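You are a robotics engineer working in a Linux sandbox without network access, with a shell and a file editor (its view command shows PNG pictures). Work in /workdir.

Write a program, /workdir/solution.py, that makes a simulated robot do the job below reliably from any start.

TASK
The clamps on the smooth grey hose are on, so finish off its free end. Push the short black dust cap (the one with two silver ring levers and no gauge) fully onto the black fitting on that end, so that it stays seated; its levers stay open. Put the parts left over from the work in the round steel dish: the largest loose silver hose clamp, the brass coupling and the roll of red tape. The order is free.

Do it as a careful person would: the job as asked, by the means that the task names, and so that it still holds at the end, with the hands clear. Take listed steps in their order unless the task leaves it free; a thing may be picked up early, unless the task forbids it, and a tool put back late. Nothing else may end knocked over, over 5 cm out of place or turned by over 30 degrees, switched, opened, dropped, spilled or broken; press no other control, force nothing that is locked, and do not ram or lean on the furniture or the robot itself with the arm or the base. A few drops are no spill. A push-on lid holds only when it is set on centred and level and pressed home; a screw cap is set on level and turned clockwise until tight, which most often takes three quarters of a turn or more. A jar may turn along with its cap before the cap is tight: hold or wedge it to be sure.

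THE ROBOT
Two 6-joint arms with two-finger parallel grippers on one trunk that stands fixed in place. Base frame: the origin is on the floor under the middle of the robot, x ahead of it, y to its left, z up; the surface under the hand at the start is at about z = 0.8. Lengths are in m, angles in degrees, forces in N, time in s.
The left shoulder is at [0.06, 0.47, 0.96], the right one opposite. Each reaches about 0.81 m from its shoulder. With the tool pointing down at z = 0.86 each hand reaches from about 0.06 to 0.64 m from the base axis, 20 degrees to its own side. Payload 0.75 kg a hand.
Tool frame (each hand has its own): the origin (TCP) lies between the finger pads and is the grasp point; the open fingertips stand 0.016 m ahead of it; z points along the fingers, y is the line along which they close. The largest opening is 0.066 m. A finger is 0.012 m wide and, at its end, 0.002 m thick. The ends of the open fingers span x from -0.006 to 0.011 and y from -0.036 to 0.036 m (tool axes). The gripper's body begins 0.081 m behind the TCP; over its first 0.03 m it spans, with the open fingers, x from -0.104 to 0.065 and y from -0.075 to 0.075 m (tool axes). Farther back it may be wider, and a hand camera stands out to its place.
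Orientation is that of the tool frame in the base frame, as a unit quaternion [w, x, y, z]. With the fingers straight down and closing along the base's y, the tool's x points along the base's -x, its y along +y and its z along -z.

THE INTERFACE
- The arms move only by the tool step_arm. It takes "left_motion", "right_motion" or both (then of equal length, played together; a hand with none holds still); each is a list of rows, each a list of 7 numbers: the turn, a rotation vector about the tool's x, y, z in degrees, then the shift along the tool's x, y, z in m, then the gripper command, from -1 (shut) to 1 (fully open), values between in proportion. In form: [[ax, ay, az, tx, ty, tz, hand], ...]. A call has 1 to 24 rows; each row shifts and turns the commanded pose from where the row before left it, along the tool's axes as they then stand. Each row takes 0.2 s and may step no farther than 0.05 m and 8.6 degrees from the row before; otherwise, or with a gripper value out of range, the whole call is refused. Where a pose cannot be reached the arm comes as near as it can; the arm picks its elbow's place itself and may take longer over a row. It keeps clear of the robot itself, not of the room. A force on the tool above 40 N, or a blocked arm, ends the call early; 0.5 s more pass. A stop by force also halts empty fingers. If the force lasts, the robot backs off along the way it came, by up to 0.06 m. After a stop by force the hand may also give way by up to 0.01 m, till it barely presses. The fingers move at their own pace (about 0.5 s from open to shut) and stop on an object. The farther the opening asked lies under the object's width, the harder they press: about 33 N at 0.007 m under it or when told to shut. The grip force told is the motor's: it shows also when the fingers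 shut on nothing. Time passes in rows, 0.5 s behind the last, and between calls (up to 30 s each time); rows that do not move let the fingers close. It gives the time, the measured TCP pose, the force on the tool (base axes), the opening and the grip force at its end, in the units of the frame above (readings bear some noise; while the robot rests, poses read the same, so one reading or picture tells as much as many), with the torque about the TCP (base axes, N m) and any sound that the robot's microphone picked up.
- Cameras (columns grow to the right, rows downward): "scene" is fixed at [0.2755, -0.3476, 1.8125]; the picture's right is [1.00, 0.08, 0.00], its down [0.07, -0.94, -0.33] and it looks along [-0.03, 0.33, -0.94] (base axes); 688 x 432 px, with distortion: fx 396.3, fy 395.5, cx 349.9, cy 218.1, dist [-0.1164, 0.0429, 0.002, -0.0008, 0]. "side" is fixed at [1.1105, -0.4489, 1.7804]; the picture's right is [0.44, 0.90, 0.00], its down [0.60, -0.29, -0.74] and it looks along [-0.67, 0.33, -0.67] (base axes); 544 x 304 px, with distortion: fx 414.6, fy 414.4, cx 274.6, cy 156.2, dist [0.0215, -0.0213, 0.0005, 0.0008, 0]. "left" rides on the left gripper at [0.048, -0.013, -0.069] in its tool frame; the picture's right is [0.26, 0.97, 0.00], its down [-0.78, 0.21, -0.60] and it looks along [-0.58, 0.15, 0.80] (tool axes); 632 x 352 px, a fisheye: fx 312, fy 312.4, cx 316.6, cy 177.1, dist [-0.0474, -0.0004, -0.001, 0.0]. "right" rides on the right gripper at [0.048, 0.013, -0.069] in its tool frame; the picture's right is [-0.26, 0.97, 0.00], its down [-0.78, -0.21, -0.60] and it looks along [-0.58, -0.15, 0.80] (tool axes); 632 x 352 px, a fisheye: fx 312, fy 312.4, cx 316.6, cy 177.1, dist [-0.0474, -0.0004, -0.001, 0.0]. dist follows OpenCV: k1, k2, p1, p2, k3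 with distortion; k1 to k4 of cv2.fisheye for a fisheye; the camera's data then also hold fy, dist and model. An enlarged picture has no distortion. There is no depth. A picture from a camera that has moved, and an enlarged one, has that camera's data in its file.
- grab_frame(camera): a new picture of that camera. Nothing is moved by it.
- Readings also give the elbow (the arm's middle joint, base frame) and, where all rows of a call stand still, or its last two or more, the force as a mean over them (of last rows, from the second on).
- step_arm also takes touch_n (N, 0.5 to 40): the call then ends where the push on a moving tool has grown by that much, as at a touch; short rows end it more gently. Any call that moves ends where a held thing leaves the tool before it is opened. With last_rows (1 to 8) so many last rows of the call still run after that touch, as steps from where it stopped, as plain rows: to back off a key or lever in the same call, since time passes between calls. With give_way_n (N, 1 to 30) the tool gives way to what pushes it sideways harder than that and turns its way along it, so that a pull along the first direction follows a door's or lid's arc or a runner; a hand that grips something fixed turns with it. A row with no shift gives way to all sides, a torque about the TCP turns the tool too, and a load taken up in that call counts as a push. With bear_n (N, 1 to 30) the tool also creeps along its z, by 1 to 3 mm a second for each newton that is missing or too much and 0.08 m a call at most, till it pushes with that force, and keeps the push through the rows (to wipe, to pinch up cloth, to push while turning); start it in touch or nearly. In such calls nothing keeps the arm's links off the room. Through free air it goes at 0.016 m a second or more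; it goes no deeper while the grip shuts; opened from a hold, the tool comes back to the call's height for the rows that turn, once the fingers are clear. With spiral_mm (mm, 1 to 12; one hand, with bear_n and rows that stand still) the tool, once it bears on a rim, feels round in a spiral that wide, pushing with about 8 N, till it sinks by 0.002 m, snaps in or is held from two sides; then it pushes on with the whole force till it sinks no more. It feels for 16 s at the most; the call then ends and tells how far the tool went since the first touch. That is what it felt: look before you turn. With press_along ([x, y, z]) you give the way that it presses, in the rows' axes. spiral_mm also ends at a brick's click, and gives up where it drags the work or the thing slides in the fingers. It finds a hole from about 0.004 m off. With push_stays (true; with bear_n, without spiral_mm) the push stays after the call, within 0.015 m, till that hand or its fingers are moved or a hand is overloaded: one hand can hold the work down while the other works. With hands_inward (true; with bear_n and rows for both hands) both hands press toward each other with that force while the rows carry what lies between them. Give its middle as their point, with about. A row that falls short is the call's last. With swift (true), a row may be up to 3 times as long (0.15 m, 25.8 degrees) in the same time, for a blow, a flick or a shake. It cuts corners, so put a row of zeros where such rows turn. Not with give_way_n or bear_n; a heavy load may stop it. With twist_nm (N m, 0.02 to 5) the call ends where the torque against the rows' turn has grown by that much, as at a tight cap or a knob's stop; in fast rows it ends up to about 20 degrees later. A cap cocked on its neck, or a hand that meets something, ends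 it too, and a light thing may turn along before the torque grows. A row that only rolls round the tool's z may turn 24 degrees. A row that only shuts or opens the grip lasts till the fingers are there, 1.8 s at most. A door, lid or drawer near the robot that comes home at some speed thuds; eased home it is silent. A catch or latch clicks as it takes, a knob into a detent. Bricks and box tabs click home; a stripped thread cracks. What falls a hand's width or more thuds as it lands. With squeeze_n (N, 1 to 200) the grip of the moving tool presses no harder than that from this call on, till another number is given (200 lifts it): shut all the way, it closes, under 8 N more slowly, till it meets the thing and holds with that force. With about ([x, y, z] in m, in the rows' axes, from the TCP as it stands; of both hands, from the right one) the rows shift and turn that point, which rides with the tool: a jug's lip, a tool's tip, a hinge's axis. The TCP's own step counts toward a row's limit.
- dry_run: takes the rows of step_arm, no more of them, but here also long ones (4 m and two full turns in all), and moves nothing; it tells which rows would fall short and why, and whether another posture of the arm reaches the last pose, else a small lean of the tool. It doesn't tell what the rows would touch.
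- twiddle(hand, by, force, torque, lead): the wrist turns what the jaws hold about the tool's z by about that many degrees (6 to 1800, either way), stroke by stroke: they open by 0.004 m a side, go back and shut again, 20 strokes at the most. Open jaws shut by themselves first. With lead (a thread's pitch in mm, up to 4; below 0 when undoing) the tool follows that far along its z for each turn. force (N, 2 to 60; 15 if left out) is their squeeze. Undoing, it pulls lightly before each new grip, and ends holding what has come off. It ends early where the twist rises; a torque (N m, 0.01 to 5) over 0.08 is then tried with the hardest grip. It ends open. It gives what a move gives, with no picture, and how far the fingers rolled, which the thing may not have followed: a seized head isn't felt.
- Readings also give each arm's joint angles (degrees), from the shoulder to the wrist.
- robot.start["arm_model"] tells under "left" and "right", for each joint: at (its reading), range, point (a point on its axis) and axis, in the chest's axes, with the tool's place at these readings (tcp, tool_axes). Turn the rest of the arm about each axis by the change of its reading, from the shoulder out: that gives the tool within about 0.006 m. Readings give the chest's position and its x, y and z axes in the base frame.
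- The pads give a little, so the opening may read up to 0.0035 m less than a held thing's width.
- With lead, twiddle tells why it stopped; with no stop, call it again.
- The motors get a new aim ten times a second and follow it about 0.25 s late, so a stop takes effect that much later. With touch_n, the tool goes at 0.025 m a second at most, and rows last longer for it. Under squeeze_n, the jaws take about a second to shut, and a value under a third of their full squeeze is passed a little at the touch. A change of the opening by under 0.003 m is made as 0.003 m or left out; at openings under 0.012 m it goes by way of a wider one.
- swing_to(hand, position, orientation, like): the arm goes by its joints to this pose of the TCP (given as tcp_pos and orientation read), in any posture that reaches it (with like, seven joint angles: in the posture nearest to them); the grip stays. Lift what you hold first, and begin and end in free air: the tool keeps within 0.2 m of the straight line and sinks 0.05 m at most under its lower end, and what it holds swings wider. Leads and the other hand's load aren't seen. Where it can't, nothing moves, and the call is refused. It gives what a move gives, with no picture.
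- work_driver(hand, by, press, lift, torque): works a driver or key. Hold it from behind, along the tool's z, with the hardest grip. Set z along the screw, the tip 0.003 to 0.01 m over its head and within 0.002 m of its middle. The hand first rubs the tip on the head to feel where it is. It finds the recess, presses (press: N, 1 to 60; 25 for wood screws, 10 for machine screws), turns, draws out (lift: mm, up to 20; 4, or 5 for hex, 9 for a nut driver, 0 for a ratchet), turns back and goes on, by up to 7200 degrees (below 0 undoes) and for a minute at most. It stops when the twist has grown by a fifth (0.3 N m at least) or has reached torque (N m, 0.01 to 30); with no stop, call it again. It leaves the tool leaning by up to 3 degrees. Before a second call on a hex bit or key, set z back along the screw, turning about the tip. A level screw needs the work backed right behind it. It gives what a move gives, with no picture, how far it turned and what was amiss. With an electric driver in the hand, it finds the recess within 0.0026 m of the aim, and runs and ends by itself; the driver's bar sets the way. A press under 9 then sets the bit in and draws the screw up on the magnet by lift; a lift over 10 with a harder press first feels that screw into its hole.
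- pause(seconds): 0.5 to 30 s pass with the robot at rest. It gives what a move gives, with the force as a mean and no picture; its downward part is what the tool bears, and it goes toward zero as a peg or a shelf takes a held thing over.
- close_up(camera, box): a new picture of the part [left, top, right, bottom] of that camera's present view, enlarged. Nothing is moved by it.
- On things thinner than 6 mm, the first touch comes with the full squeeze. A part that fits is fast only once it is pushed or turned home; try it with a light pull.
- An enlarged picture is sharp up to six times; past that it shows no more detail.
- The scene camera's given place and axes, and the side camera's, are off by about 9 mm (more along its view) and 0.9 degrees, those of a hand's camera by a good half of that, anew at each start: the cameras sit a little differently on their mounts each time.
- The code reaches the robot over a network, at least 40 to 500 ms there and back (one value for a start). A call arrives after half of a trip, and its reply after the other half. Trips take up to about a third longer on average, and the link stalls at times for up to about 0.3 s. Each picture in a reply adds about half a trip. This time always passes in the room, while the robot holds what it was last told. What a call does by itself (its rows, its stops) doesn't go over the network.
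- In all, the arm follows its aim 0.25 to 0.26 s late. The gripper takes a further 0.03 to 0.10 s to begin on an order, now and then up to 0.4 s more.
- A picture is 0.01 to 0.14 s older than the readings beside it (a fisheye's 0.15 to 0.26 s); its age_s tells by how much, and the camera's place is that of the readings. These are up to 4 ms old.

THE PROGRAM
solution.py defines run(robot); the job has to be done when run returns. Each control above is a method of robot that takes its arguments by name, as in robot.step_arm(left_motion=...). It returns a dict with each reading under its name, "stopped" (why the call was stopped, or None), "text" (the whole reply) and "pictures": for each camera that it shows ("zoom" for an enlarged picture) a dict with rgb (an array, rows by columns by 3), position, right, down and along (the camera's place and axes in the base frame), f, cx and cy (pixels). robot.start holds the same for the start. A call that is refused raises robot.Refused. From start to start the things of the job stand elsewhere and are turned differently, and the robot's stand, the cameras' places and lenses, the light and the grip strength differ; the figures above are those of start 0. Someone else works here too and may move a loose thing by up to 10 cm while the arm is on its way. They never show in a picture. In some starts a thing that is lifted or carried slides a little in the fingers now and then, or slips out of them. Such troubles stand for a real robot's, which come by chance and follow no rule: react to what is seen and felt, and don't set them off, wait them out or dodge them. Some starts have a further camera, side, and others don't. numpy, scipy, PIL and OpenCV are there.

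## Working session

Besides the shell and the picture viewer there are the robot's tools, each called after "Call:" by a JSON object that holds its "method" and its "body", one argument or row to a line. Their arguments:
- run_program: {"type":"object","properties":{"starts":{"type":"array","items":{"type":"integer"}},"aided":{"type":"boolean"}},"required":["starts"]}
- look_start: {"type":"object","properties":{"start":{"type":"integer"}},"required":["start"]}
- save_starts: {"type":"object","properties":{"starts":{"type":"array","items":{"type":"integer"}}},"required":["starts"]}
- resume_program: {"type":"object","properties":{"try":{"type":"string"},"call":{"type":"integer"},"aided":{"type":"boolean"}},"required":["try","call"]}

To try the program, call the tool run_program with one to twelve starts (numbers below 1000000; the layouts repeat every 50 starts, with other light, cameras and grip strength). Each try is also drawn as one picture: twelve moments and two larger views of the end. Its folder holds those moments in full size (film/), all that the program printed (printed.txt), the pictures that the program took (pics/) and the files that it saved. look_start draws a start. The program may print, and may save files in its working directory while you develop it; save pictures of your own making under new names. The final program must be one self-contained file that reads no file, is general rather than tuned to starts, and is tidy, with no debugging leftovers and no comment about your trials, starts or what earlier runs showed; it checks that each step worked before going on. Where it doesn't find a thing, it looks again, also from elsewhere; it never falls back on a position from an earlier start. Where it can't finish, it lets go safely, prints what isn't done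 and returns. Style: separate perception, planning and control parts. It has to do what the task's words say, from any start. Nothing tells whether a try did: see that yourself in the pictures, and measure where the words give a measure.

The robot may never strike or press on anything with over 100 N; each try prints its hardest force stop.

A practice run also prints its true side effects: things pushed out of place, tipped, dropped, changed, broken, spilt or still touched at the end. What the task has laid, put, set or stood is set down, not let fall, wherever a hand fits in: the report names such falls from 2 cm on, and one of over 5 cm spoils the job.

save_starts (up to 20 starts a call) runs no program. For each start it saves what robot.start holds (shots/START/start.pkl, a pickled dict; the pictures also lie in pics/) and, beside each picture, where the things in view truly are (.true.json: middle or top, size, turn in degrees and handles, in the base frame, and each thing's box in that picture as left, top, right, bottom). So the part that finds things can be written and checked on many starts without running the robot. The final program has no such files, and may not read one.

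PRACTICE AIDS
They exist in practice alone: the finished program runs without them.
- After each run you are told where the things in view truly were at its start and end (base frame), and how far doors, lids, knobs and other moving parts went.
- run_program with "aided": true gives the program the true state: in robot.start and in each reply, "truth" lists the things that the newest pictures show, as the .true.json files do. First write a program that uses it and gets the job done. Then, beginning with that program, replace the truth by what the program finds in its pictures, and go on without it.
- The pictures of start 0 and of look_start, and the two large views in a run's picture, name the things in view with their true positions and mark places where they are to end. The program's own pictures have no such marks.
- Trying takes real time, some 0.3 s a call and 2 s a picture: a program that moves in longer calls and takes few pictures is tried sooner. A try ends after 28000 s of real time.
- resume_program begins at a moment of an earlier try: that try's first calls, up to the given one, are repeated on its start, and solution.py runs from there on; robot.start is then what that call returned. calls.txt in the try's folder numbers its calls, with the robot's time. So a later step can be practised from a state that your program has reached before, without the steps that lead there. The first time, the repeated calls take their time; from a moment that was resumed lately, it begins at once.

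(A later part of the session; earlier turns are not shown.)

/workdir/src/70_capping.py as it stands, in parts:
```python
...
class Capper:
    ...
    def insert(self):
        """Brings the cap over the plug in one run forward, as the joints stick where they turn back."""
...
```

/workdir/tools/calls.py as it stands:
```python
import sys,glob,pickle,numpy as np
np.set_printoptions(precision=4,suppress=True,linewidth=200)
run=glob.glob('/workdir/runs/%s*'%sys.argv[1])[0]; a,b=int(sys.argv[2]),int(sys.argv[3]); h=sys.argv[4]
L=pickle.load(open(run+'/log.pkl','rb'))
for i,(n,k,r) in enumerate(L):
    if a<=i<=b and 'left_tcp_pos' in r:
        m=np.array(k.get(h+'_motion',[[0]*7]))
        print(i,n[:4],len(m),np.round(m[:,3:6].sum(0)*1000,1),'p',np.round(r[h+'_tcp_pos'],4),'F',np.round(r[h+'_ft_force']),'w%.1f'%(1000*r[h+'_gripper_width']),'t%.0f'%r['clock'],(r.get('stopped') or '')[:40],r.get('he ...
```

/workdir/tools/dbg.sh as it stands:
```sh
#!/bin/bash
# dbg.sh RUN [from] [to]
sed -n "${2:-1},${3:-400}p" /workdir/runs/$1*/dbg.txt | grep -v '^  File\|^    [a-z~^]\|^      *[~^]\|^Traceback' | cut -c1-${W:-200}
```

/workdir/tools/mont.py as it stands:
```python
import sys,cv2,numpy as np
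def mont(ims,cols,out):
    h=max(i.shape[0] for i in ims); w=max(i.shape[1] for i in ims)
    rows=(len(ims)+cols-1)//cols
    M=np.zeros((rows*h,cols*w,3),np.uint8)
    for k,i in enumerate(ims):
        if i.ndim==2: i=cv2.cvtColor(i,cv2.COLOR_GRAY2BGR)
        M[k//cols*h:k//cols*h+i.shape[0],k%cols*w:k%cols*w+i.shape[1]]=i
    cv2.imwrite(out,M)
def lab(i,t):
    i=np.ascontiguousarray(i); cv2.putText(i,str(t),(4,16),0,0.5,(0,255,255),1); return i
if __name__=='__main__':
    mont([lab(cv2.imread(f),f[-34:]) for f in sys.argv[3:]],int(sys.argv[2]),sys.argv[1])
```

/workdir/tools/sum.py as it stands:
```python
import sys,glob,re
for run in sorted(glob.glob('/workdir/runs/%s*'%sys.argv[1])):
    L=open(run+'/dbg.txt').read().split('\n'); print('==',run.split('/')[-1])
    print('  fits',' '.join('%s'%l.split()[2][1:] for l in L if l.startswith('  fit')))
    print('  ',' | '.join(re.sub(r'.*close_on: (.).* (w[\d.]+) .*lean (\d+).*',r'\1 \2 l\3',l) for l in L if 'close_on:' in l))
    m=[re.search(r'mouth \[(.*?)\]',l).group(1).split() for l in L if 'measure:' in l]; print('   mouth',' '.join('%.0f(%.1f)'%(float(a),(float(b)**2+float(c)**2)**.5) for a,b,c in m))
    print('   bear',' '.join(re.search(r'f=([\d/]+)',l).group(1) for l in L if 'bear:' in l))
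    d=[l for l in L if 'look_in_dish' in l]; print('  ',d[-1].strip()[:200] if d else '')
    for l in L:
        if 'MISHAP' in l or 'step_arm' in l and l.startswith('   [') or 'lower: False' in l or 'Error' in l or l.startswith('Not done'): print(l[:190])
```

Call:
{"method": "run_program", "body": {
  "starts": [20,34,28,12]
}}

```text
start 20: the program ran to its end; ended at 447 s after 303 calls; force stops 0; side effects: none; picture: runs/023_start20/film.png
truly, at the start (base frame, m): wide hose clamp middle [0.495, 0.054, 0.805], turned 121.0 degrees; steel parts dish middle [0.425, 0.18, 0.821], turned -90.0 degrees; cam adapter middle [0.528, -0.33, 0.817], turned -132.0 degrees; brass coupling middle [0.339, 0.038, 0.814], turned -91.0 degrees; insulating tape middle [0.337, -0.259, 0.809], turned -6.0 degrees; dust cap first cam lever middle [0.391, -0.035, 0.818], turned to 125.0 degrees (shut 0.0, open 125.0); wide clamp screw middle [0.474, 0.065, 0.805], turned to -0.0 degrees (shut 0.0, open 720.0); dust cap middle [0.419, -0.07, 0.818], turned 90.0 degrees; dust cap second cam lever middle [0.391, -0.104, 0.818], turned to 125.0 degrees (shut 0.0, open 125.0); gauge coupler first cam lever middle [0.559, 0.191, 0.818], turned to 0.0 degrees (shut 0.0, open 125.0); test valve lever middle [0.566, 0.265, 0.845], turned to 0.0 degrees (shut 0.0, open 90.0); nut driver middle [0.578, -0.028, 0.816], turned 94.0 degrees; gauge coupler middle [0.582, 0.24, 0.827], turned -177.0 degrees; gauge coupler second cam lever middle [0.61, 0.193, 0.818], turned to 0.0 degrees (shut 0.0, open 125.0); hose clamp middle [0.672, 0.311, 0.809], turned -170.0 degrees
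truly, at the end (base frame, m): wide hose clamp middle [0.447, 0.153, 0.819], turned 110.0 degrees; steel parts dish middle [0.425, 0.18, 0.821], turned -90.0 degrees; cam adapter middle [0.53, -0.336, 0.817], turned -131.0 degrees; brass coupling middle [0.448, 0.211, 0.828], turned -33.0 degrees; insulating tape middle [0.396, 0.19, 0.823], turned 32.0 degrees; dust cap first cam lever middle [0.507, -0.355, 0.822], turned to 125.0 degrees (shut 0.0, open 125.0); dust cap middle [0.508, -0.311, 0.821], turned -131.0 degrees; battery plug middle [0.635, 0.538, 0.893], turned 90.0 degrees; dust cap second cam lever middle [0.552, -0.303, 0.82], turned to 125.0 degrees (shut 0.0, open 125.0); pump rocker switch middle [0.631, 0.595, 0.869], turned to -12.0 degrees (shut -12.0, open 12.0); test valve lever middle [0.566, 0.265, 0.845], turned to 0.0 degrees (shut 0.0, open 90.0); battery isolator knob middle [0.629, 0.661, 0.877], turned to 0.0 degrees (shut 0.0, open 90.0); wide clamp screw middle [0.428, 0.168, 0.819], turned to 0.0 degrees (shut 0.0, open 720.0); battery lead middle [0.694, 0.643, 0.987]; worn rubber gasket middle [0.655, 0.45, 0.802], turned 90.0 degrees; gauge needle middle [0.583, 0.219, 0.855], turned to 0.0 degrees (shut 0.0, open 270.0)
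truly, parts that move: dust cap first cam lever turns from 0 (shut) to 125 (open) degrees: 125 at the start, 125 to 125 on the way, 125 at the end; wide clamp screw turns from 0 (shut) to 720 (open) degrees: -0 at the start, -0 to -0 on the way, 0 at the end; dust cap second cam lever turns from 0 (shut) to 125 (open) degrees: 125 at the start, 125 to 125 on the way, 125 at the end; gauge coupler first cam lever turns from 0 (shut) to 125 (open) degrees: 0 at the start, 0 to 0 on the way, 0 at the end; test valve lever turns from 0 (shut) to 90 (open) degrees: 0 at the start, 0 to 0 on the way, 0 at the end; gauge coupler second cam lever turns from 0 (shut) to 125 (open) degrees: 0 at the start, 0 to 0 on the way, 0 at the end; pump rocker switch turns from -12 (shut) to 12 (open) degrees: -12 at the start, -12 to -12 on the way, -12 at the end; battery isolator knob turns from 0 (shut) to 90 (open) degrees: 0 at the start, 0 to 0 on the way, 0 at the end

start 34: the program ran to its end; ended at 428 s after 303 calls; force stops 1, the hardest at 40 N; side effects: none; picture: runs/023_start34/film.png
truly, at the start (base frame, m): wide hose clamp middle [0.472, 0.018, 0.805], turned 48.0 degrees; steel parts dish middle [0.423, 0.19, 0.821], turned 160.0 degrees; cam adapter middle [0.528, -0.331, 0.817], turned -132.0 degrees; brass coupling middle [0.344, -0.047, 0.814], turned -64.0 degrees; insulating tape middle [0.364, -0.235, 0.809], turned -116.0 degrees; dust cap first cam lever middle [0.391, -0.036, 0.818], turned to 125.0 degrees (shut 0.0, open 125.0); dust cap second cam lever middle [0.391, -0.104, 0.818], turned to 125.0 degrees (shut 0.0, open 125.0); dust cap middle [0.419, -0.07, 0.818], turned 90.0 degrees; wide clamp screw middle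 [0.476, 0.042, 0.805], turned to -0.0 degrees (shut 0.0, open 720.0); rear clamp screw middle [0.534, -0.359, 0.827], turned to 0.0 degrees (shut 0.0, open 1980.0); nut driver middle [0.578, -0.028, 0.816], turned 94.0 degrees; gauge coupler first cam lever middle [0.559, 0.191, 0.818], turned to 0.0 degrees (shut 0.0, open 125.0); test valve lever middle [0.566, 0.265, 0.845], turned to 0.0 degrees (shut 0.0, open 90.0); gauge coupler middle [0.582, 0.24, 0.827], turned -177.0 degrees; gauge coupler second cam lever middle [0.61, 0.193, 0.818], turned to 0.0 degrees (shut 0.0, open 125.0); outlet hose middle [0.658, -0.318, 0.847]
truly, at the end (base frame, m): wide hose clamp middle [0.418, 0.138, 0.819], turned -178.0 degrees; steel parts dish middle [0.421, 0.172, 0.821], turned 150.0 degrees; cam adapter middle [0.528, -0.338, 0.817], turned -130.0 degrees; brass coupling middle [0.437, 0.19, 0.828], turned -55.0 degrees; insulating tape middle [0.39, 0.176, 0.829], turned -75.0 degrees; dust cap first cam lever middle [0.506, -0.358, 0.822], turned to 125.0 degrees (shut 0.0, open 125.0); dust cap middle [0.506, -0.314, 0.821], turned -130.0 degrees; battery plug middle [0.635, 0.537, 0.893], turned 90.0 degrees; dust cap second cam lever middle [0.55, -0.305, 0.82], turned to 124.7 degrees (shut 0.0, open 125.0); pump rocker switch middle [0.631, 0.594, 0.869], turned to -12.0 degrees (shut -12.0, open 12.0); battery isolator knob middle [0.629, 0.661, 0.877], turned to 0.0 degrees (shut 0.0, open 90.0); test valve lever middle [0.566, 0.265, 0.845], turned to 0.0 degrees (shut 0.0, open 90.0); battery lead middle [0.694, 0.643, 0.987]; worn rubber gasket middle [0.655, 0.45, 0.802], turned 90.0 degrees; wide clamp screw middle [0.398, 0.125, 0.819], turned to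 0.0 degrees (shut 0.0, open 720.0); outlet hose middle [0.659, -0.32, 0.848]
truly, parts that move: dust cap first cam lever turns from 0 (shut) to 125 (open) degrees: 125 at the start, 124.9 to 125 on the way, 125 at the end; dust cap second cam lever turns from 0 (shut) to 125 (open) degrees: 125 at the start, 124.7 to 125 on the way, 124.7 at the end; wide clamp screw turns from 0 (shut) to 720 (open) degrees: -0 at the start, -0 to -0 on the way, 0 at the end; rear clamp screw turns from 0 (shut) to 1980 (open) degrees: 0 at the start, 0 to 0.4 on the way, 0.4 at the end; gauge coupler first cam lever turns from 0 (shut) to 125 (open) degrees: 0 at the start, 0 to 0 on the way, 0 at the end; test valve lever turns from 0 (shut) to 90 (open) degrees: 0 at the start, 0 to 0 on the way, 0 at the end; gauge coupler second cam lever turns from 0 (shut) to 125 (open) degrees: 0 at the start, 0 to 0 on the way, 0 at the end; pump rocker switch turns from -12 (shut) to 12 (open) degrees: -12 at the start, -12 to -12 on the way, -12 at the end
While dealing with the dust cap: the right hand lost sight of the hose fitting.

start 28: the program ran to its end; ended at 325 s after 214 calls; force stops 0; side effects: none; picture: runs/023_start28/film.png
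truly, at the start (base frame, m): wide hose clamp middle [0.444, 0.04, 0.805], turned 54.0 degrees; steel parts dish middle [0.373, 0.243, 0.821], turned -52.0 degrees; cam adapter middle [0.478, -0.281, 0.817], turned -132.0 degrees; brass coupling middle [0.314, 0.047, 0.814], turned 48.0 degrees; insulating tape middle [0.285, -0.053, 0.809], turned 21.0 degrees; dust cap second cam lever middle [0.341, -0.055, 0.818], turned to 125.0 degrees (shut 0.0, open 125.0); dust cap middle [0.369, -0.02, 0.819], turned 90.0 degrees; dust cap first cam lever middle [0.341, 0.014, 0.819], turned to 125.0 degrees (shut 0.0, open 125.0); gauge coupler first cam lever middle [0.509, 0.241, 0.818], turned to 0.0 degrees (shut 0.0, open 125.0); test valve lever middle [0.516, 0.315, 0.845], turned to 0.0 degrees (shut 0.0, open 90.0); wide clamp screw middle [0.446, 0.064, 0.805], turned to -0.0 degrees (shut 0.0, open 720.0); gauge coupler middle [0.532, 0.29, 0.827], turned -177.0 degrees; gauge coupler second cam lever middle [0.56, 0.243, 0.818], turned to 0.0 degrees (shut 0.0, open 125.0); nut driver middle [0.528, 0.022, 0.816], turned 94.0 degrees; rear clamp screw middle [0.484, -0.309, 0.827], turned to 0.0 degrees (shut 0.0, open 1980.0); outlet hose middle [0.608, -0.268, 0.847]
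truly, at the end (base frame, m): wide hose clamp middle [0.403, 0.225, 0.819], turned 92.0 degrees; steel parts dish middle [0.373, 0.243, 0.821], turned -52.0 degrees; cam adapter middle [0.478, -0.286, 0.817], turned -130.0 degrees; brass coupling middle [0.393, 0.279, 0.828], turned 145.0 degrees; insulating tape middle [0.347, 0.252, 0.823], turned 81.0 degrees; dust cap first cam lever middle [0.456, -0.306, 0.829], turned to 125.0 degrees (shut 0.0, open 125.0); rear clamp screw middle [0.485, -0.315, 0.828], turned to 0.0 degrees (shut 0.0, open 1980.0); wide clamp screw middle [0.39, 0.245, 0.819], turned to 0.0 degrees (shut 0.0, open 720.0); test valve lever middle [0.516, 0.315, 0.845], turned to 0.0 degrees (shut 0.0, open 90.0); dust cap middle [0.456, -0.262, 0.821], turned -130.0 degrees; gauge coupler middle [0.532, 0.29, 0.827], turned -177.0 degrees; worn rubber gasket middle [0.605, 0.5, 0.802], turned 90.0 degrees; dust cap second cam lever middle [0.499, -0.255, 0.812], turned to 125.0 degrees (shut 0.0, open 125.0); gauge coupler first cam lever middle [0.509, 0.241, 0.818], turned to 0.0 degrees (shut 0.0, open 125.0); hose clamp middle [0.622, 0.36, 0.809], turned -170.0 degrees; new rubber gasket middle [0.65, 0.48, 0.802], turned 90.0 degrees
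truly, parts that move: dust cap second cam lever turns from 0 (shut) to 125 (open) degrees: 125 at the start, 125 to 125 on the way, 125 at the end; dust cap first cam lever turns from 0 (shut) to 125 (open) degrees: 125 at the start, 125 to 125 on the way, 125 at the end; gauge coupler first cam lever turns from 0 (shut) to 125 (open) degrees: 0 at the start, 0 to 0 on the way, 0 at the end; test valve lever turns from 0 (shut) to 90 (open) degrees: 0 at the start, 0 to 0 on the way, 0 at the end; wide clamp screw turns from 0 (shut) to 720 (open) degrees: -0 at the start, -0 to -0 on the way, 0 at the end; gauge coupler second cam lever turns from 0 (shut) to 125 (open) degrees: 0 at the start, 0 to 0 on the way, 0 at the end; rear clamp screw turns from 0 (shut) to 1980 (open) degrees: 0 at the start, 0 to 0 on the way, 0 at the end; front clamp screw turns from 0 (shut) to 720 (open) degrees: 0 at the start, 0 to 0 on the way, 0 at the end

start 12: the program ran to its end; ended at 359 s after 268 calls; force stops 0; side effects: none; picture: runs/023_start12/film.png
truly, at the start (base frame, m): wide hose clamp middle [0.48, 0.089, 0.805], turned -78.0 degrees; steel parts dish middle [0.441, 0.253, 0.821], turned 146.0 degrees; cam adapter middle [0.528, -0.281, 0.817], turned -132.0 degrees; brass coupling middle [0.371, 0.083, 0.814], turned 164.0 degrees; insulating tape middle [0.394, -0.148, 0.809], turned 177.0 degrees; dust cap first cam lever middle [0.391, 0.014, 0.818], turned to 125.0 degrees (shut 0.0, open 125.0); dust cap middle [0.419, -0.02, 0.818], turned 90.0 degrees; dust cap second cam lever middle [0.391, -0.054, 0.818], turned to 125.0 degrees (shut 0.0, open 125.0); nut driver middle [0.578, 0.022, 0.816], turned 94.0 degrees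; gauge coupler first cam lever middle [0.559, 0.241, 0.818], turned to 0.0 degrees (shut 0.0, open 125.0); test valve lever middle [0.566, 0.315, 0.845], turned to 0.0 degrees (shut 0.0, open 90.0); gauge coupler middle [0.582, 0.29, 0.827], turned -177.0 degrees; gauge coupler second cam lever middle [0.61, 0.243, 0.818], turned to 0.0 degrees (shut 0.0, open 125.0); rear clamp screw middle [0.534, -0.309, 0.827], turned to 0.0 degrees (shut 0.0, open 1980.0)
truly, at the end (base frame, m): wide hose clamp middle [0.446, 0.22, 0.819], turned -142.0 degrees; steel parts dish middle [0.44, 0.249, 0.821], turned 141.0 degrees; cam adapter middle [0.529, -0.286, 0.817], turned -131.0 degrees; brass coupling middle [0.46, 0.28, 0.828], turned 137.0 degrees; insulating tape middle [0.411, 0.259, 0.823], turned -161.0 degrees; dust cap first cam lever middle [0.506, -0.306, 0.82], turned to 125.0 degrees (shut 0.0, open 125.0); rear clamp screw middle [0.536, -0.314, 0.828], turned to 0.0 degrees (shut 0.0, open 1980.0); test valve lever middle [0.566, 0.315, 0.845], turned to 0.0 degrees (shut 0.0, open 90.0); battery plug middle [0.635, 0.587, 0.893], turned 90.0 degrees; dust cap middle [0.507, -0.261, 0.821], turned -131.0 degrees; wide clamp screw middle [0.438, 0.197, 0.819], turned to 0.0 degrees (shut 0.0, open 720.0); pump rocker switch middle [0.631, 0.644, 0.869], turned to -12.0 degrees (shut -12.0, open 12.0); gauge needle middle [0.583, 0.269, 0.855], turned to 0.0 degrees (shut 0.0, open 270.0); dust cap second cam lever middle [0.551, -0.253, 0.822], turned to 123.2 degrees (shut 0.0, open 125.0); gauge coupler middle [0.582, 0.29, 0.827], turned -177.0 degrees; battery isolator knob middle [0.629, 0.711, 0.877], turned to 0.0 degrees (shut 0.0, open 90.0)
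truly, parts that move: dust cap first cam lever turns from 0 (shut) to 125 (open) degrees: 125 at the start, 125 to 125 on the way, 125 at the end; dust cap second cam lever turns from 0 (shut) to 125 (open) degrees: 125 at the start, 123.2 to 125 on the way, 123.2 at the end; gauge coupler first cam lever turns from 0 (shut) to 125 (open) degrees: 0 at the start, 0 to 0 on the way, 0 at the end; test valve lever turns from 0 (shut) to 90 (open) degrees: 0 at the start, 0 to 0 on the way, 0 at the end; gauge coupler second cam lever turns from 0 (shut) to 125 (open) degrees: 0 at the start, 0 to 0 on the way, 0 at the end; rear clamp screw turns from 0 (shut) to 1980 (open) degrees: 0 at the start, 0 to 0 on the way, 0 at the end; pump rocker switch turns from -12 (shut) to 12 (open) degrees: -12 at the start, -12 to -12 on the way, -12 at the end; battery isolator knob turns from 0 (shut) to 90 (open) degrees: 0 at the start, 0 to 0 on the way, 0 at the end
While dealing with the red tape: the right hand lost sight of the red tape.
```

```bash
cd /workdir; python3 tools/sum.py 023; W=170 tools/dbg.sh 023_start34 | grep -v '^  fit' | sed -n '1,/hand_over/p' | cut -c1-170
```

```text
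== 023_start12
  fits .49 .58 .56 .58 .59 .69 .68 .46 .66 .67 .67 .54 .68 .62 .09 .14 .80 .80 .78 .78 .77 .76 .58 .66 .61 .43 .43 .42 .38 .50 .35 .36 .42 .48 .50 .51 .52 .47 .49 .52 .49 .44 .52 .45 .43 .51 .42 .43 .41 .42 .41 .52 .31 .30 .54 .29 .29 .52 .31 .61 .46 .58 .58
   L w21.4 l12 | L w43.2 l7 | R w13.4 l3 | L w13.4 l3 | R w36.2 l15 | R w26.9 l13
   mouth 41(16.7) 26(6.4) 21(2.1) 14(2.7) 8(0.8) 7(0.4) 4(0.4) -1(0.9) -5(0.8) -11(0.6) -16(1.3) -18(1.4) -18(1.3)
   bear 8/8 14/14 19/19 23/23 26/26 29/29 0/0
   [267] look_in_dish: coupling(0.020 0.034 0.810 y139 p1) clamp(0.008 -0.026 0.818 y-137 p3) tape(-0.030 0.009 0.814 y31 p-3)
   MISHAP in close_on the right hand lost sight of the red tape
     [139] lower: False(0.400 0.245 0.830 y150 p-0)[ 3.3 -2.6 10.2]
   [245] step_arm  ['heard: snap']
== 023_start20
  fits .46 .44 .59 .62 .58 .72 .69 .39 .63 .60 .60 .60 .67 .63 .75 .72 .68 .74 .76 .75 .57 .66 .64 .40 .40 .37 .34 .36 .37 .35 .47 .41 .44 .44 .42 .44 .43 .41 .44 .39 .40 .43 .40 .45 .39 .37 .38 .36 .32 .45 .28 .27 .48 .25 .24 .47 .44 .35 .39 .39 .38 .46 .36 .36 .37 .38 .31 .43 .31 .26 .48 .23 .23 .47 .28 .29 .70 .43 .66 .65
   L w21.6 l0 | L w41.6 l17 | R w13.2 l17 | L w13.2 l2 | R w36.0 l19 | R w22.0 l13
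   mouth 44(18.9) 28(3.1) 21(2.5) 14(1.6) 10(0.6) 6(0.7) 3(0.4) -1(0.9) -5(0.2) -11(0.3) -15(0.3) -17(1.3) -17(0.8) 39(7.5) 27(2.2) 21(1.1) 14(1.1) 10(0.5) 7(0.4) 3(0.2) -1(0.6) -4(0.2) -12(0.6) -17(0.8) -22(1.3) -23(1.3)
   bear 8/8 14/14 19/19 22/19 25/20 28/20 31/21 0/0
   [302] look_in_dish: coupling(0.026 0.030 0.810 y145 p-4) clamp(0.020 -0.029 0.820 y105 p-1) tape(-0.029 0.011 0.813 y22 p2)
   [276] step_arm  ['heard: snap']
== 023_start28
  fits .39 .52 .37 .42 .63 .72 .69 .56 .59 .60 .60 .61 .66 .63 .78 .77 .76 .54 .63 .55 .45 .45 .44 .43 .31 .30 .31 .44 .49 .51 .51 .50 .48 .51 .51 .50 .51 .55 .52 .51 .51 .48 .45 .46 .45 .45 .51 .32 .30 .52 .32 .31 .53 .35 .64 .53 .63 .60
   L w21.5 l3 | L w43.2 l14 | L w13.6 l8 | R w36.0 l15 | R w22.9 l11
   mouth 42(21.6) 31(0.8) 21(1.3) 14(0.9) 10(0.7) 6(0.9) 3(0.8) -1(0.6) -5(0.6) -11(0.2) -16(0.9) -18(0.9) -18(1.1)
   bear 8/8 14/14 19/19 23/23 0/0
   [213] look_in_dish: coupling(0.020 0.033 0.819 y139 p-9) clamp(0.026 -0.022 0.819 y83 p2) tape(-0.026 0.008 0.813 y59 p3)
   [191] step_arm  ['heard: snap']
== 023_start34
  fits .45 .56 .53 .45 .43 .73 .69 .44 .63 .60 .60 .59 .70 .64 .74 .75 .71 .75 .76 .76 .26 .52 .69 .55 .30 .46 .45 .46 .40 .34 .35 .44 .49 .52 .51 .50 .52 .51 .21 .23 .48 .52 .52 .51 .49 .49 .49 .51 .52 .48 .48 .44 .54 .45 .43 .38 .38 .37 .51 .32 .31 .54 .29 .32 .54 .33 .71 .40 .54 .56
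   L w21.6 l22 | L w43.2 l27 | R w14.0 l16 | L w13.6 l3 | R w36.0 l15 | R w26.4 l11 | R w22.4 l11
   mouth 34(16.4) 24(7.3) 20(2.3) 16(0.7) 11(2.2) 5(1.4) 3(0.8) -0(0.4) -5(0.5) -11(0.7) -16(0.4) -17(0.5) -18(0.4)
   bear 1/8 7/14 12/19 16/19 19/22 0/0
   [302] look_in_dish: coupling(0.015 0.019 0.814 y129 p0) clamp(0.001 -0.030 0.825 y-173 p1) tape(-0.030 0.002 0.825 y30 p-2)
     [116] lower: False(0.374 0.154 0.834 y150 p0)[ 2.8 -0.7  9.5]
   MISHAP in draw_hose the right hand lost sight of the hose fitting
   [279] step_arm stopped in row 4 (right hand): the force on the tool passed its limit at 40 N (the reading []
   [280] step_arm  ['heard: snap']
[2] look_round [coupling dish fitting] [coupling clamp tape cap]
     [6] search: {dish: 0.98, fitting: 0.95, cap: 0.9, coupling: 1.0, clamp: 0.82, tape: 0.98} dish(0.404 0.177 0.800 y0 p0) fitting(0.496 -0.317 0.821 y136 p5) cap(0.378
[6] stow coupling
[6] inspect L coupling
     [8] spot: {coupling: 0.98, cap: 0.86, clamp: 0.78, tape: 0.54}(0.337 -0.059 0.800 y120 p0)
     [21] close_on: L p[ 0.337 -0.046  0.825] off[ 1. -1. -5.] w21.6 q[ 67.  45.  68. -20.  52.  14.] s0.533 lean 22 twist 4 err [-0.1  0.  -0.2]
     [31] lower: True(0.440 0.208 0.843 y148 p-8)[ 0.  -1.1  0.8]
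     [32] let_go: L p[0.44  0.207 0.842] off[-2.  3. -9.] w31.6 q[37. 26. 98. -8. 49. 11.] s0.441
     [37] look_in_dish: coupling(0.011 0.023 0.817 y142 p2)
[37] stow clamp
[37] inspect L clamp
     [39] spot: {clamp: 0.85, cap: 0.54}(0.464 0.002 0.800 y60 p0)
     [50] close_on: L p[0.473 0.02  0.828] off[-4.  1. -9.] w43.2 q[ 40.  51.  58.  26.  57. -62.] s0.555 lean 27 twist -51 err [-0.5  0.  -1.5]
     [58] lower: True(0.427 0.154 0.838 y-125 p-10)[ 0.1 -1.6  0.9]
     [59] let_go: L p[0.427 0.152 0.838] off[ -3.   2. -10.] w53.0 q[ 45.  35.  82. -11.  65. 105.] s0.495
     [64] look_in_dish: coupling(0.011 0.023 0.817 y142 p2) clamp(0.006 -0.028 0.822 y-159 p3)
[64] stow tape
[65] inspect R tape
     [67] spot: {tape: 0.99, cap: 0.18}(0.358 -0.230 0.800 y0 p0)
     [77] close_on: R p[ 0.353 -0.223  0.824] off[-1. -0. -4.] w14.0 q[ 39.  13. 124.   4.  27.  -5.] s0.334 lean 16 twist 1 err [2.5 0.  0.9]
     [85] lower: True(0.341 0.063 0.822 y-119 p-16)[-0.5 -0.4  0.9]
     [86] let_go: R p[0.341 0.063 0.823] off[-1. -2. -6.] w27.8 q[62. 48. 62.  0. 54.  1.] s0.548
[89] inspect L tape
     [91] spot: {tape: 0.98, cap: 0.67}(0.346 0.041 0.800 y0 p0)
     [106] close_on: L p[0.328 0.038 0.82 ] off[ -2.   4. -10.] w13.6 q[57. 39. 77.  4. 62. -5.] s0.508 lean 3 twist -3 err [-1.1  0.  -1.2]
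     [116] lower: False(0.374 0.154 0.834 y150 p0)[ 2.8 -0.7  9.5]
     [117] let_go: L p[0.378 0.154 0.836] off[ -8.   2. -13.] w23.2 q[45. 28. 94.  0. 57. 15.] s0.453
     [122] look_in_dish: coupling(0.011 0.023 0.817 y142 p2) clamp(0.006 -0.028 0.822 y-159 p3) tape(-0.030 0.002 0.823 y30 p-1)
[122] hand_over 
```

```bash
cd /workdir; grep -n '^  fit\(6\|7\|12\|13\|21\|22\|23\|24\|25\|39\|40\) ' runs/023_start34/dbg.txt | cut -c1-150; python3 tools/calls.py 023_start34 107 118 left; python3 - <<'E'
import cv2,numpy as np,sys
sys.path.insert(0,'/workdir/tools')
from mont import mont
mont([cv2.resize(cv2.imread('/workdir/runs/023_start34/fit%03d.jpg'%i),(380,380)) for i in (6,7,12,13,21,22,23,24,38,39)],5,'/workdir/v/a.png')
E
```

```text
12:  fit6  score 0.73 moved [ 2.   4.6 -0. ] [-3.4  2.  -0. ] at [0.417 0.182 0.8  ] yaw -0.1 pitch -2.0
15:  fit7  score 0.69 moved [ 1.5 -3.5  1.3] [-0.4 -0.7 -0. ] at [0.419 0.179 0.801] yaw -0.0 pitch -1.3
25:  fit12  score 0.59 moved [-16.7   8.8  -1.2] [0.7 0.6 0. ] at [0.418 0.18  0.8  ] yaw -0.1 pitch -1.9
28:  fit13  score 0.70 moved [ 0.1 -6.5  0.3] [-0.7 -0.5 -0. ] at [0.418 0.174 0.801] yaw -0.0 pitch -1.4
46:  fit21  score 0.26 moved [35.9 -0.5 15.5] [ 9.3 -1.6  0.1] at [0.422 0.189 0.815] yaw 0.1 pitch 0.2
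47:  fit22  score 0.52 moved [ 33.3 -13.8  -0.5] [ 0.  -0.2 -1. ] at [0.419 0.175 0.8  ] yaw -1.0 pitch -1.1
50:  fit23  score 0.69 moved [ -1.1 -13.2   0.5] [ 0.   0.2 -0. ] at [0.417 0.162 0.802] yaw -1.0 pitch -1.3
51:  fit24  score 0.55 moved [ 1.9  2.7 -0.4] [-10.2   1.7  -0. ] at [0.388 0.164 0.823] yaw 29.8 pitch -1.4
56:  fit25  score 0.30 moved [-4.5  6.1 -4.8] [ 0.7 -0.2  4.6] at [ 0.396 -0.077  0.813] yaw 178.6 pitch 0.2
76:  fit39  score 0.21 moved [ 0.2  0.6 -4.3] [2.7 2.3 0.1] at [ 0.492 -0.162  0.881] yaw 116.1 pitch 40.4
77:  fit40  score 0.23 moved [ -1.7   2.9 -11.5] [ 4.1 10.8  2.4] at [ 0.49  -0.159  0.875] yaw 117.3 pitch 31.6
107 step 7 [  -0.3   -3.3 -104.9] p [0.3267 0.0455 0.8995] F [-2.  1. -9.] w13.6 t153  
108 step 7 [103.2 128.5 -28.9] p [0.3663 0.2033 0.9359] F [ 13. -12.  -1.] w13.6 t155  
111 step 3 [-37.3 -36.   41.4] p [0.373  0.1578 0.9042] F [-10.  11.   0.] w13.6 t158  
112 step 4 [-3.1 -2.9 40.6] p [0.3783 0.149  0.868 ] F [ 4. -2.  6.] w13.6 t160  
113 step 1 [6.  2.1 4.5] p [0.3738 0.1538 0.8612] F [ 5. -3.  4.] w13.6 t160  
114 step 2 [-0.5  0.1 15.7] p [0.3739 0.1532 0.8483] F [ 4. -2.  6.] w13.6 t162  
115 step 1 [0.1 0.5 1.9] p [0.375  0.1538 0.8465] F [ 3. -2.  6.] w13.6 t162  
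116 step 2 [ 0.5 -0.4 13. ] p [0.3769 0.1532 0.843 ] F [-4.  6. 17.] w13.6 t163  
117 step 3 [0. 0. 0.] p [0.3783 0.1538 0.8363] F [ 6. -2.  9.] w23.2 t165  
118 step 6 [  1.2   0.1 -92.1] p [0.3707 0.1581 0.9034] F [ 0.  1. -8.] w23.6 t167  
```

View /workdir/v/a.png

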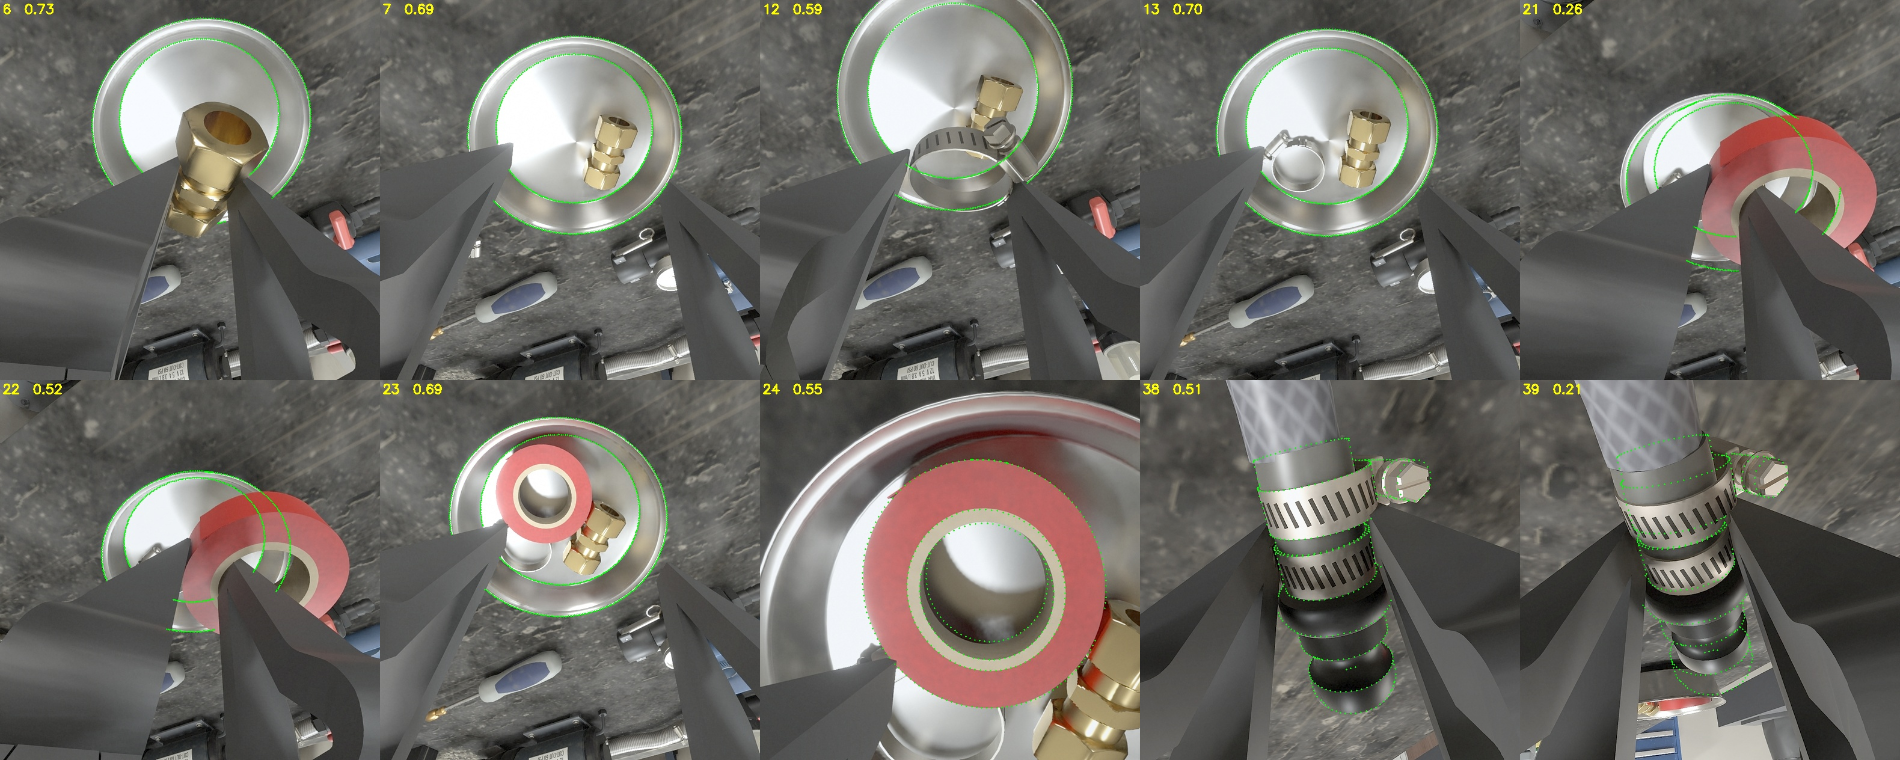

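```bash
cd /workdir; for r in runs/02[123]*; do echo "== $r"; awk '/inspect R fitting/{f=1} /\] insert/{f=0} f' $r/dbg.txt | grep 'close_on\|draw_hose:' | sed 's/q\[.*s0/s0/' | cut -c1-150; done; awk '/inspect R fitting/{f=1} /MISHAP/{f=0} f' runs/023_start34/dbg.txt | grep '^  fit' | head -9 | cut -c1-120;  python3 tools/calls.py 023_start34 183 200 right
```

```text
== runs/021_start7
     [169] close_on: R p[ 0.487 -0.335  0.827] off[-3. -3. -5.] w22.3 s0.472 lean 11 twist 117 err [ 0.4  0.  -0.3]
     [184] draw_hose: R p[ 0.475 -0.214  0.865] off[ 0. 13. 24.] w22.6 s0.498(0.457 -0.176 0.875 y115 p23) held[-43.9  -1.9   3.6]
== runs/022_start1
     [186] close_on: R p[ 0.488 -0.233  0.828] off[ 0. -2. -4.] w22.1 s0.519 lean 11 twist 105 err [-0.7  0.  -0.1]
     [199] draw_hose: R p[ 0.484 -0.15   0.864] off[ 1.  9. 29.] w22.1 s0.533(0.467 -0.110 0.873 y115 p26) held[-44.   -1.8   5.3]
== runs/022_start20
     [188] close_on: R p[ 0.54  -0.332  0.828] off[-1. -3. -4.] w22.4 s0.519 lean 14 twist 117 err [-0.9  0.  -0.1]
     [205] draw_hose: R p[ 0.518 -0.19   0.865] off[-8. 23. 29.] w23.2 s0.546(0.501 -0.149 0.872 y114 p21) held[-43.9  -3.5   6.3]
     [270] close_on: R p[ 0.539 -0.34   0.826] off[-1. -2. -2.] w26.4 s0.514 lean 15 twist 120 err [ 0.6  0.  -2.2]
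     [283] draw_hose: R p[ 0.506 -0.198  0.865] off[-10.  22.  25.] w22.8 s0.539(0.485 -0.161 0.870 y119 p17) held[-42.4  -2.4   8.4]
== runs/022_start23
     [153] close_on: R p[ 0.538 -0.235  0.829] off[ 2. -1. 11.] w22.2 s0.563 lean 12 twist 107 err [-1.5  0.   0. ]
     [167] draw_hose: R p[ 0.535 -0.152  0.866] off[ 5.  9. 30.] w22.2 s0.575(0.517 -0.115 0.876 y115 p27) held[-42.7   0.1   2.9]
== runs/022_start6
     [158] close_on: R p[ 0.487 -0.282  0.828] off[ 0. -1. -4.] w22.4 s0.498 lean 13 twist 111 err [-0.9  0.   0.3]
     [169] draw_hose: R p[ 0.474 -0.199  0.866] off[ 0.  9. 19.] w22.1 s0.509(0.453 -0.162 0.875 y119 p25) held[-44.   -0.5   4.1]
== runs/023_start12
     [195] close_on: R p[ 0.538 -0.287  0.826] off[ 1. -2. -1.] w26.9 s0.548 lean 13 twist 113 err [-1.   0.  -1.3]
     [208] draw_hose: R p[ 0.531 -0.176  0.864] off[ 2. 12. 28.] w26.2 s0.563(0.517 -0.140 0.875 y110 p25) held[-39.9  -3.    1.4]
== runs/023_start20
     [187] close_on: R p[ 0.54  -0.332  0.828] off[-2. -2. -6.] w22.0 s0.517 lean 13 twist 117 err [-0.8  0.   0.5]
     [202] draw_hose: R p[ 0.515 -0.191  0.865] off[-7. 24. 28.] w23.2 s0.547(0.498 -0.151 0.870 y114 p20) held[-42.9  -3.4   8.3]
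== runs/023_start28
     [144] close_on: R p[ 0.486 -0.289  0.827] off[ 1. -1.  7.] w22.9 s0.497 lean 11 twist 113 err [-0.4  0.  -1.3]
     [155] draw_hose: R p[ 0.479 -0.206  0.865] off[ 1.  7. 21.] w22.3 s0.505(0.459 -0.170 0.876 y119 p25) held[-42.8   0.1   1.7]
== runs/023_start34
     [183] close_on: R p[ 0.536 -0.338  0.826] off[ 3. -1. 17.] w26.4 s0.522 lean 11 twist 120 err [ 0.3  0.  -1.2]
     [230] close_on: R p[ 0.538 -0.34   0.828] off[-1. -2.  1.] w22.4 s0.521 lean 11 twist 121 err [-1.6  0.   0.6]
     [243] draw_hose: R p[ 0.511 -0.194  0.864] off[-11.  25.  26.] w22.4 s0.542(0.492 -0.155 0.870 y116 p19) held[-43.3  -1.5   7.5]
  fit33  score 0.49 moved [ 0.9 -7.3  0.1] [ 0.  -1.5  1.3] at [ 0.503 -0.305  0.821] yaw 137.3 pitch 6.7
  fit34  score 0.52 moved [-0.7  0.9  2.2] [-0.8 -0.  -0.1] at [ 0.503 -0.306  0.823] yaw 137.2 pitch 6.7
  fit35  score 0.51 moved [-1.  -0.3  0.4] [-1.  -0.1 -0.3] at [ 0.504 -0.307  0.824] yaw 136.9 pitch 6.7
  fit36  score 0.50 moved [-4.2  2.8  0.9] [ 0.  -0.5  2.1] at [ 0.505 -0.312  0.824] yaw 139.0 pitch 7.2
  fit37  score 0.52 moved [ 0.8 -0.1  2.4] [-1.6 -4.7  0.1] at [ 0.504 -0.306  0.869] yaw 138.7 pitch 17.8
  fit38  score 0.51 moved [ 1.3 -2.3 -0.8] [-0.   0.9 -4.9] at [ 0.502 -0.235  0.878] yaw 124.3 pitch 28.6
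  fit39  score 0.21 moved [ 0.2  0.6 -4.3] [2.7 2.3 0.1] at [ 0.492 -0.162  0.881] yaw 116.1 pitch 40.4
  fit40  score 0.23 moved [ -1.7   2.9 -11.5] [ 4.1 10.8  2.4] at [ 0.49  -0.159  0.875] yaw 117.3 pitch 31.6
  fit41  score 0.48 moved [-2.   8.6  0.1] [ 0.9 -1.4 10.5] at [ 0.503 -0.308  0.821] yaw 138.6 pitch 6.6
183 step 3 [0. 0. 0.] p [ 0.5355 -0.3383  0.8263] F [7. 3. 1.] w26.4 t259  
185 step 3 [ -4.2   1.3 -35.5] p [ 0.534  -0.3339  0.8679] F [-13.  -6.  -6.] w26.0 t262  
186 step 1 [-1.4 -3.5  6.1] p [ 0.5356 -0.3332  0.8676] F [-17.  -7.  -1.] w26.0 t263  
187 step 1 [-2.1 -1.9  6.1] p [ 0.5351 -0.3324  0.8649] F [-18.  -8.   1.] w26.0 t264  
189 step 6 [-56.  -40.8   0.1] p [ 0.5254 -0.2681  0.8658] F [-14. -10.   1.] w24.4 t266  
191 step 7 [-62.9 -32.   21.7] p [ 0.5223 -0.2039  0.8655] F [12. -6.  3.] w23.8 t270  
192 step 2 [-11.8   4.8   5.3] p [ 0.5159 -0.2001  0.8613] F [18. -5. -1.] w22.6 t270  
193 step 1 [-8.   1.1 -1.3] p [ 0.5124 -0.1975  0.8614] F [14. -8. -4.] w22.6 t271  
194 step 1 [-4.4 -0.5 -3.1] p [ 0.5103 -0.1968  0.8627] F [  4. -13.  -6.] w22.4 t272  
197 step 6 [ 54.8  29.3 -28. ] p [ 0.509  -0.2471  0.8666] F [-8. -7. -8.] w22.6 t276  
198 step 2 [21.1  0.7 -5.8] p [ 0.5203 -0.2607  0.8654] F [ 2. -3. -4.] w22.6 t277  
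199 step 6 [59.  40.6 -2.1] p [ 0.5321 -0.3269  0.8557] F [25.  7. -6.] w22.6 t279  
200 step 1 [ 4.1  2.9 -5.4] p [ 0.5343 -0.3313  0.8593] F [13.  3. -8.] w22.4 t280  
```

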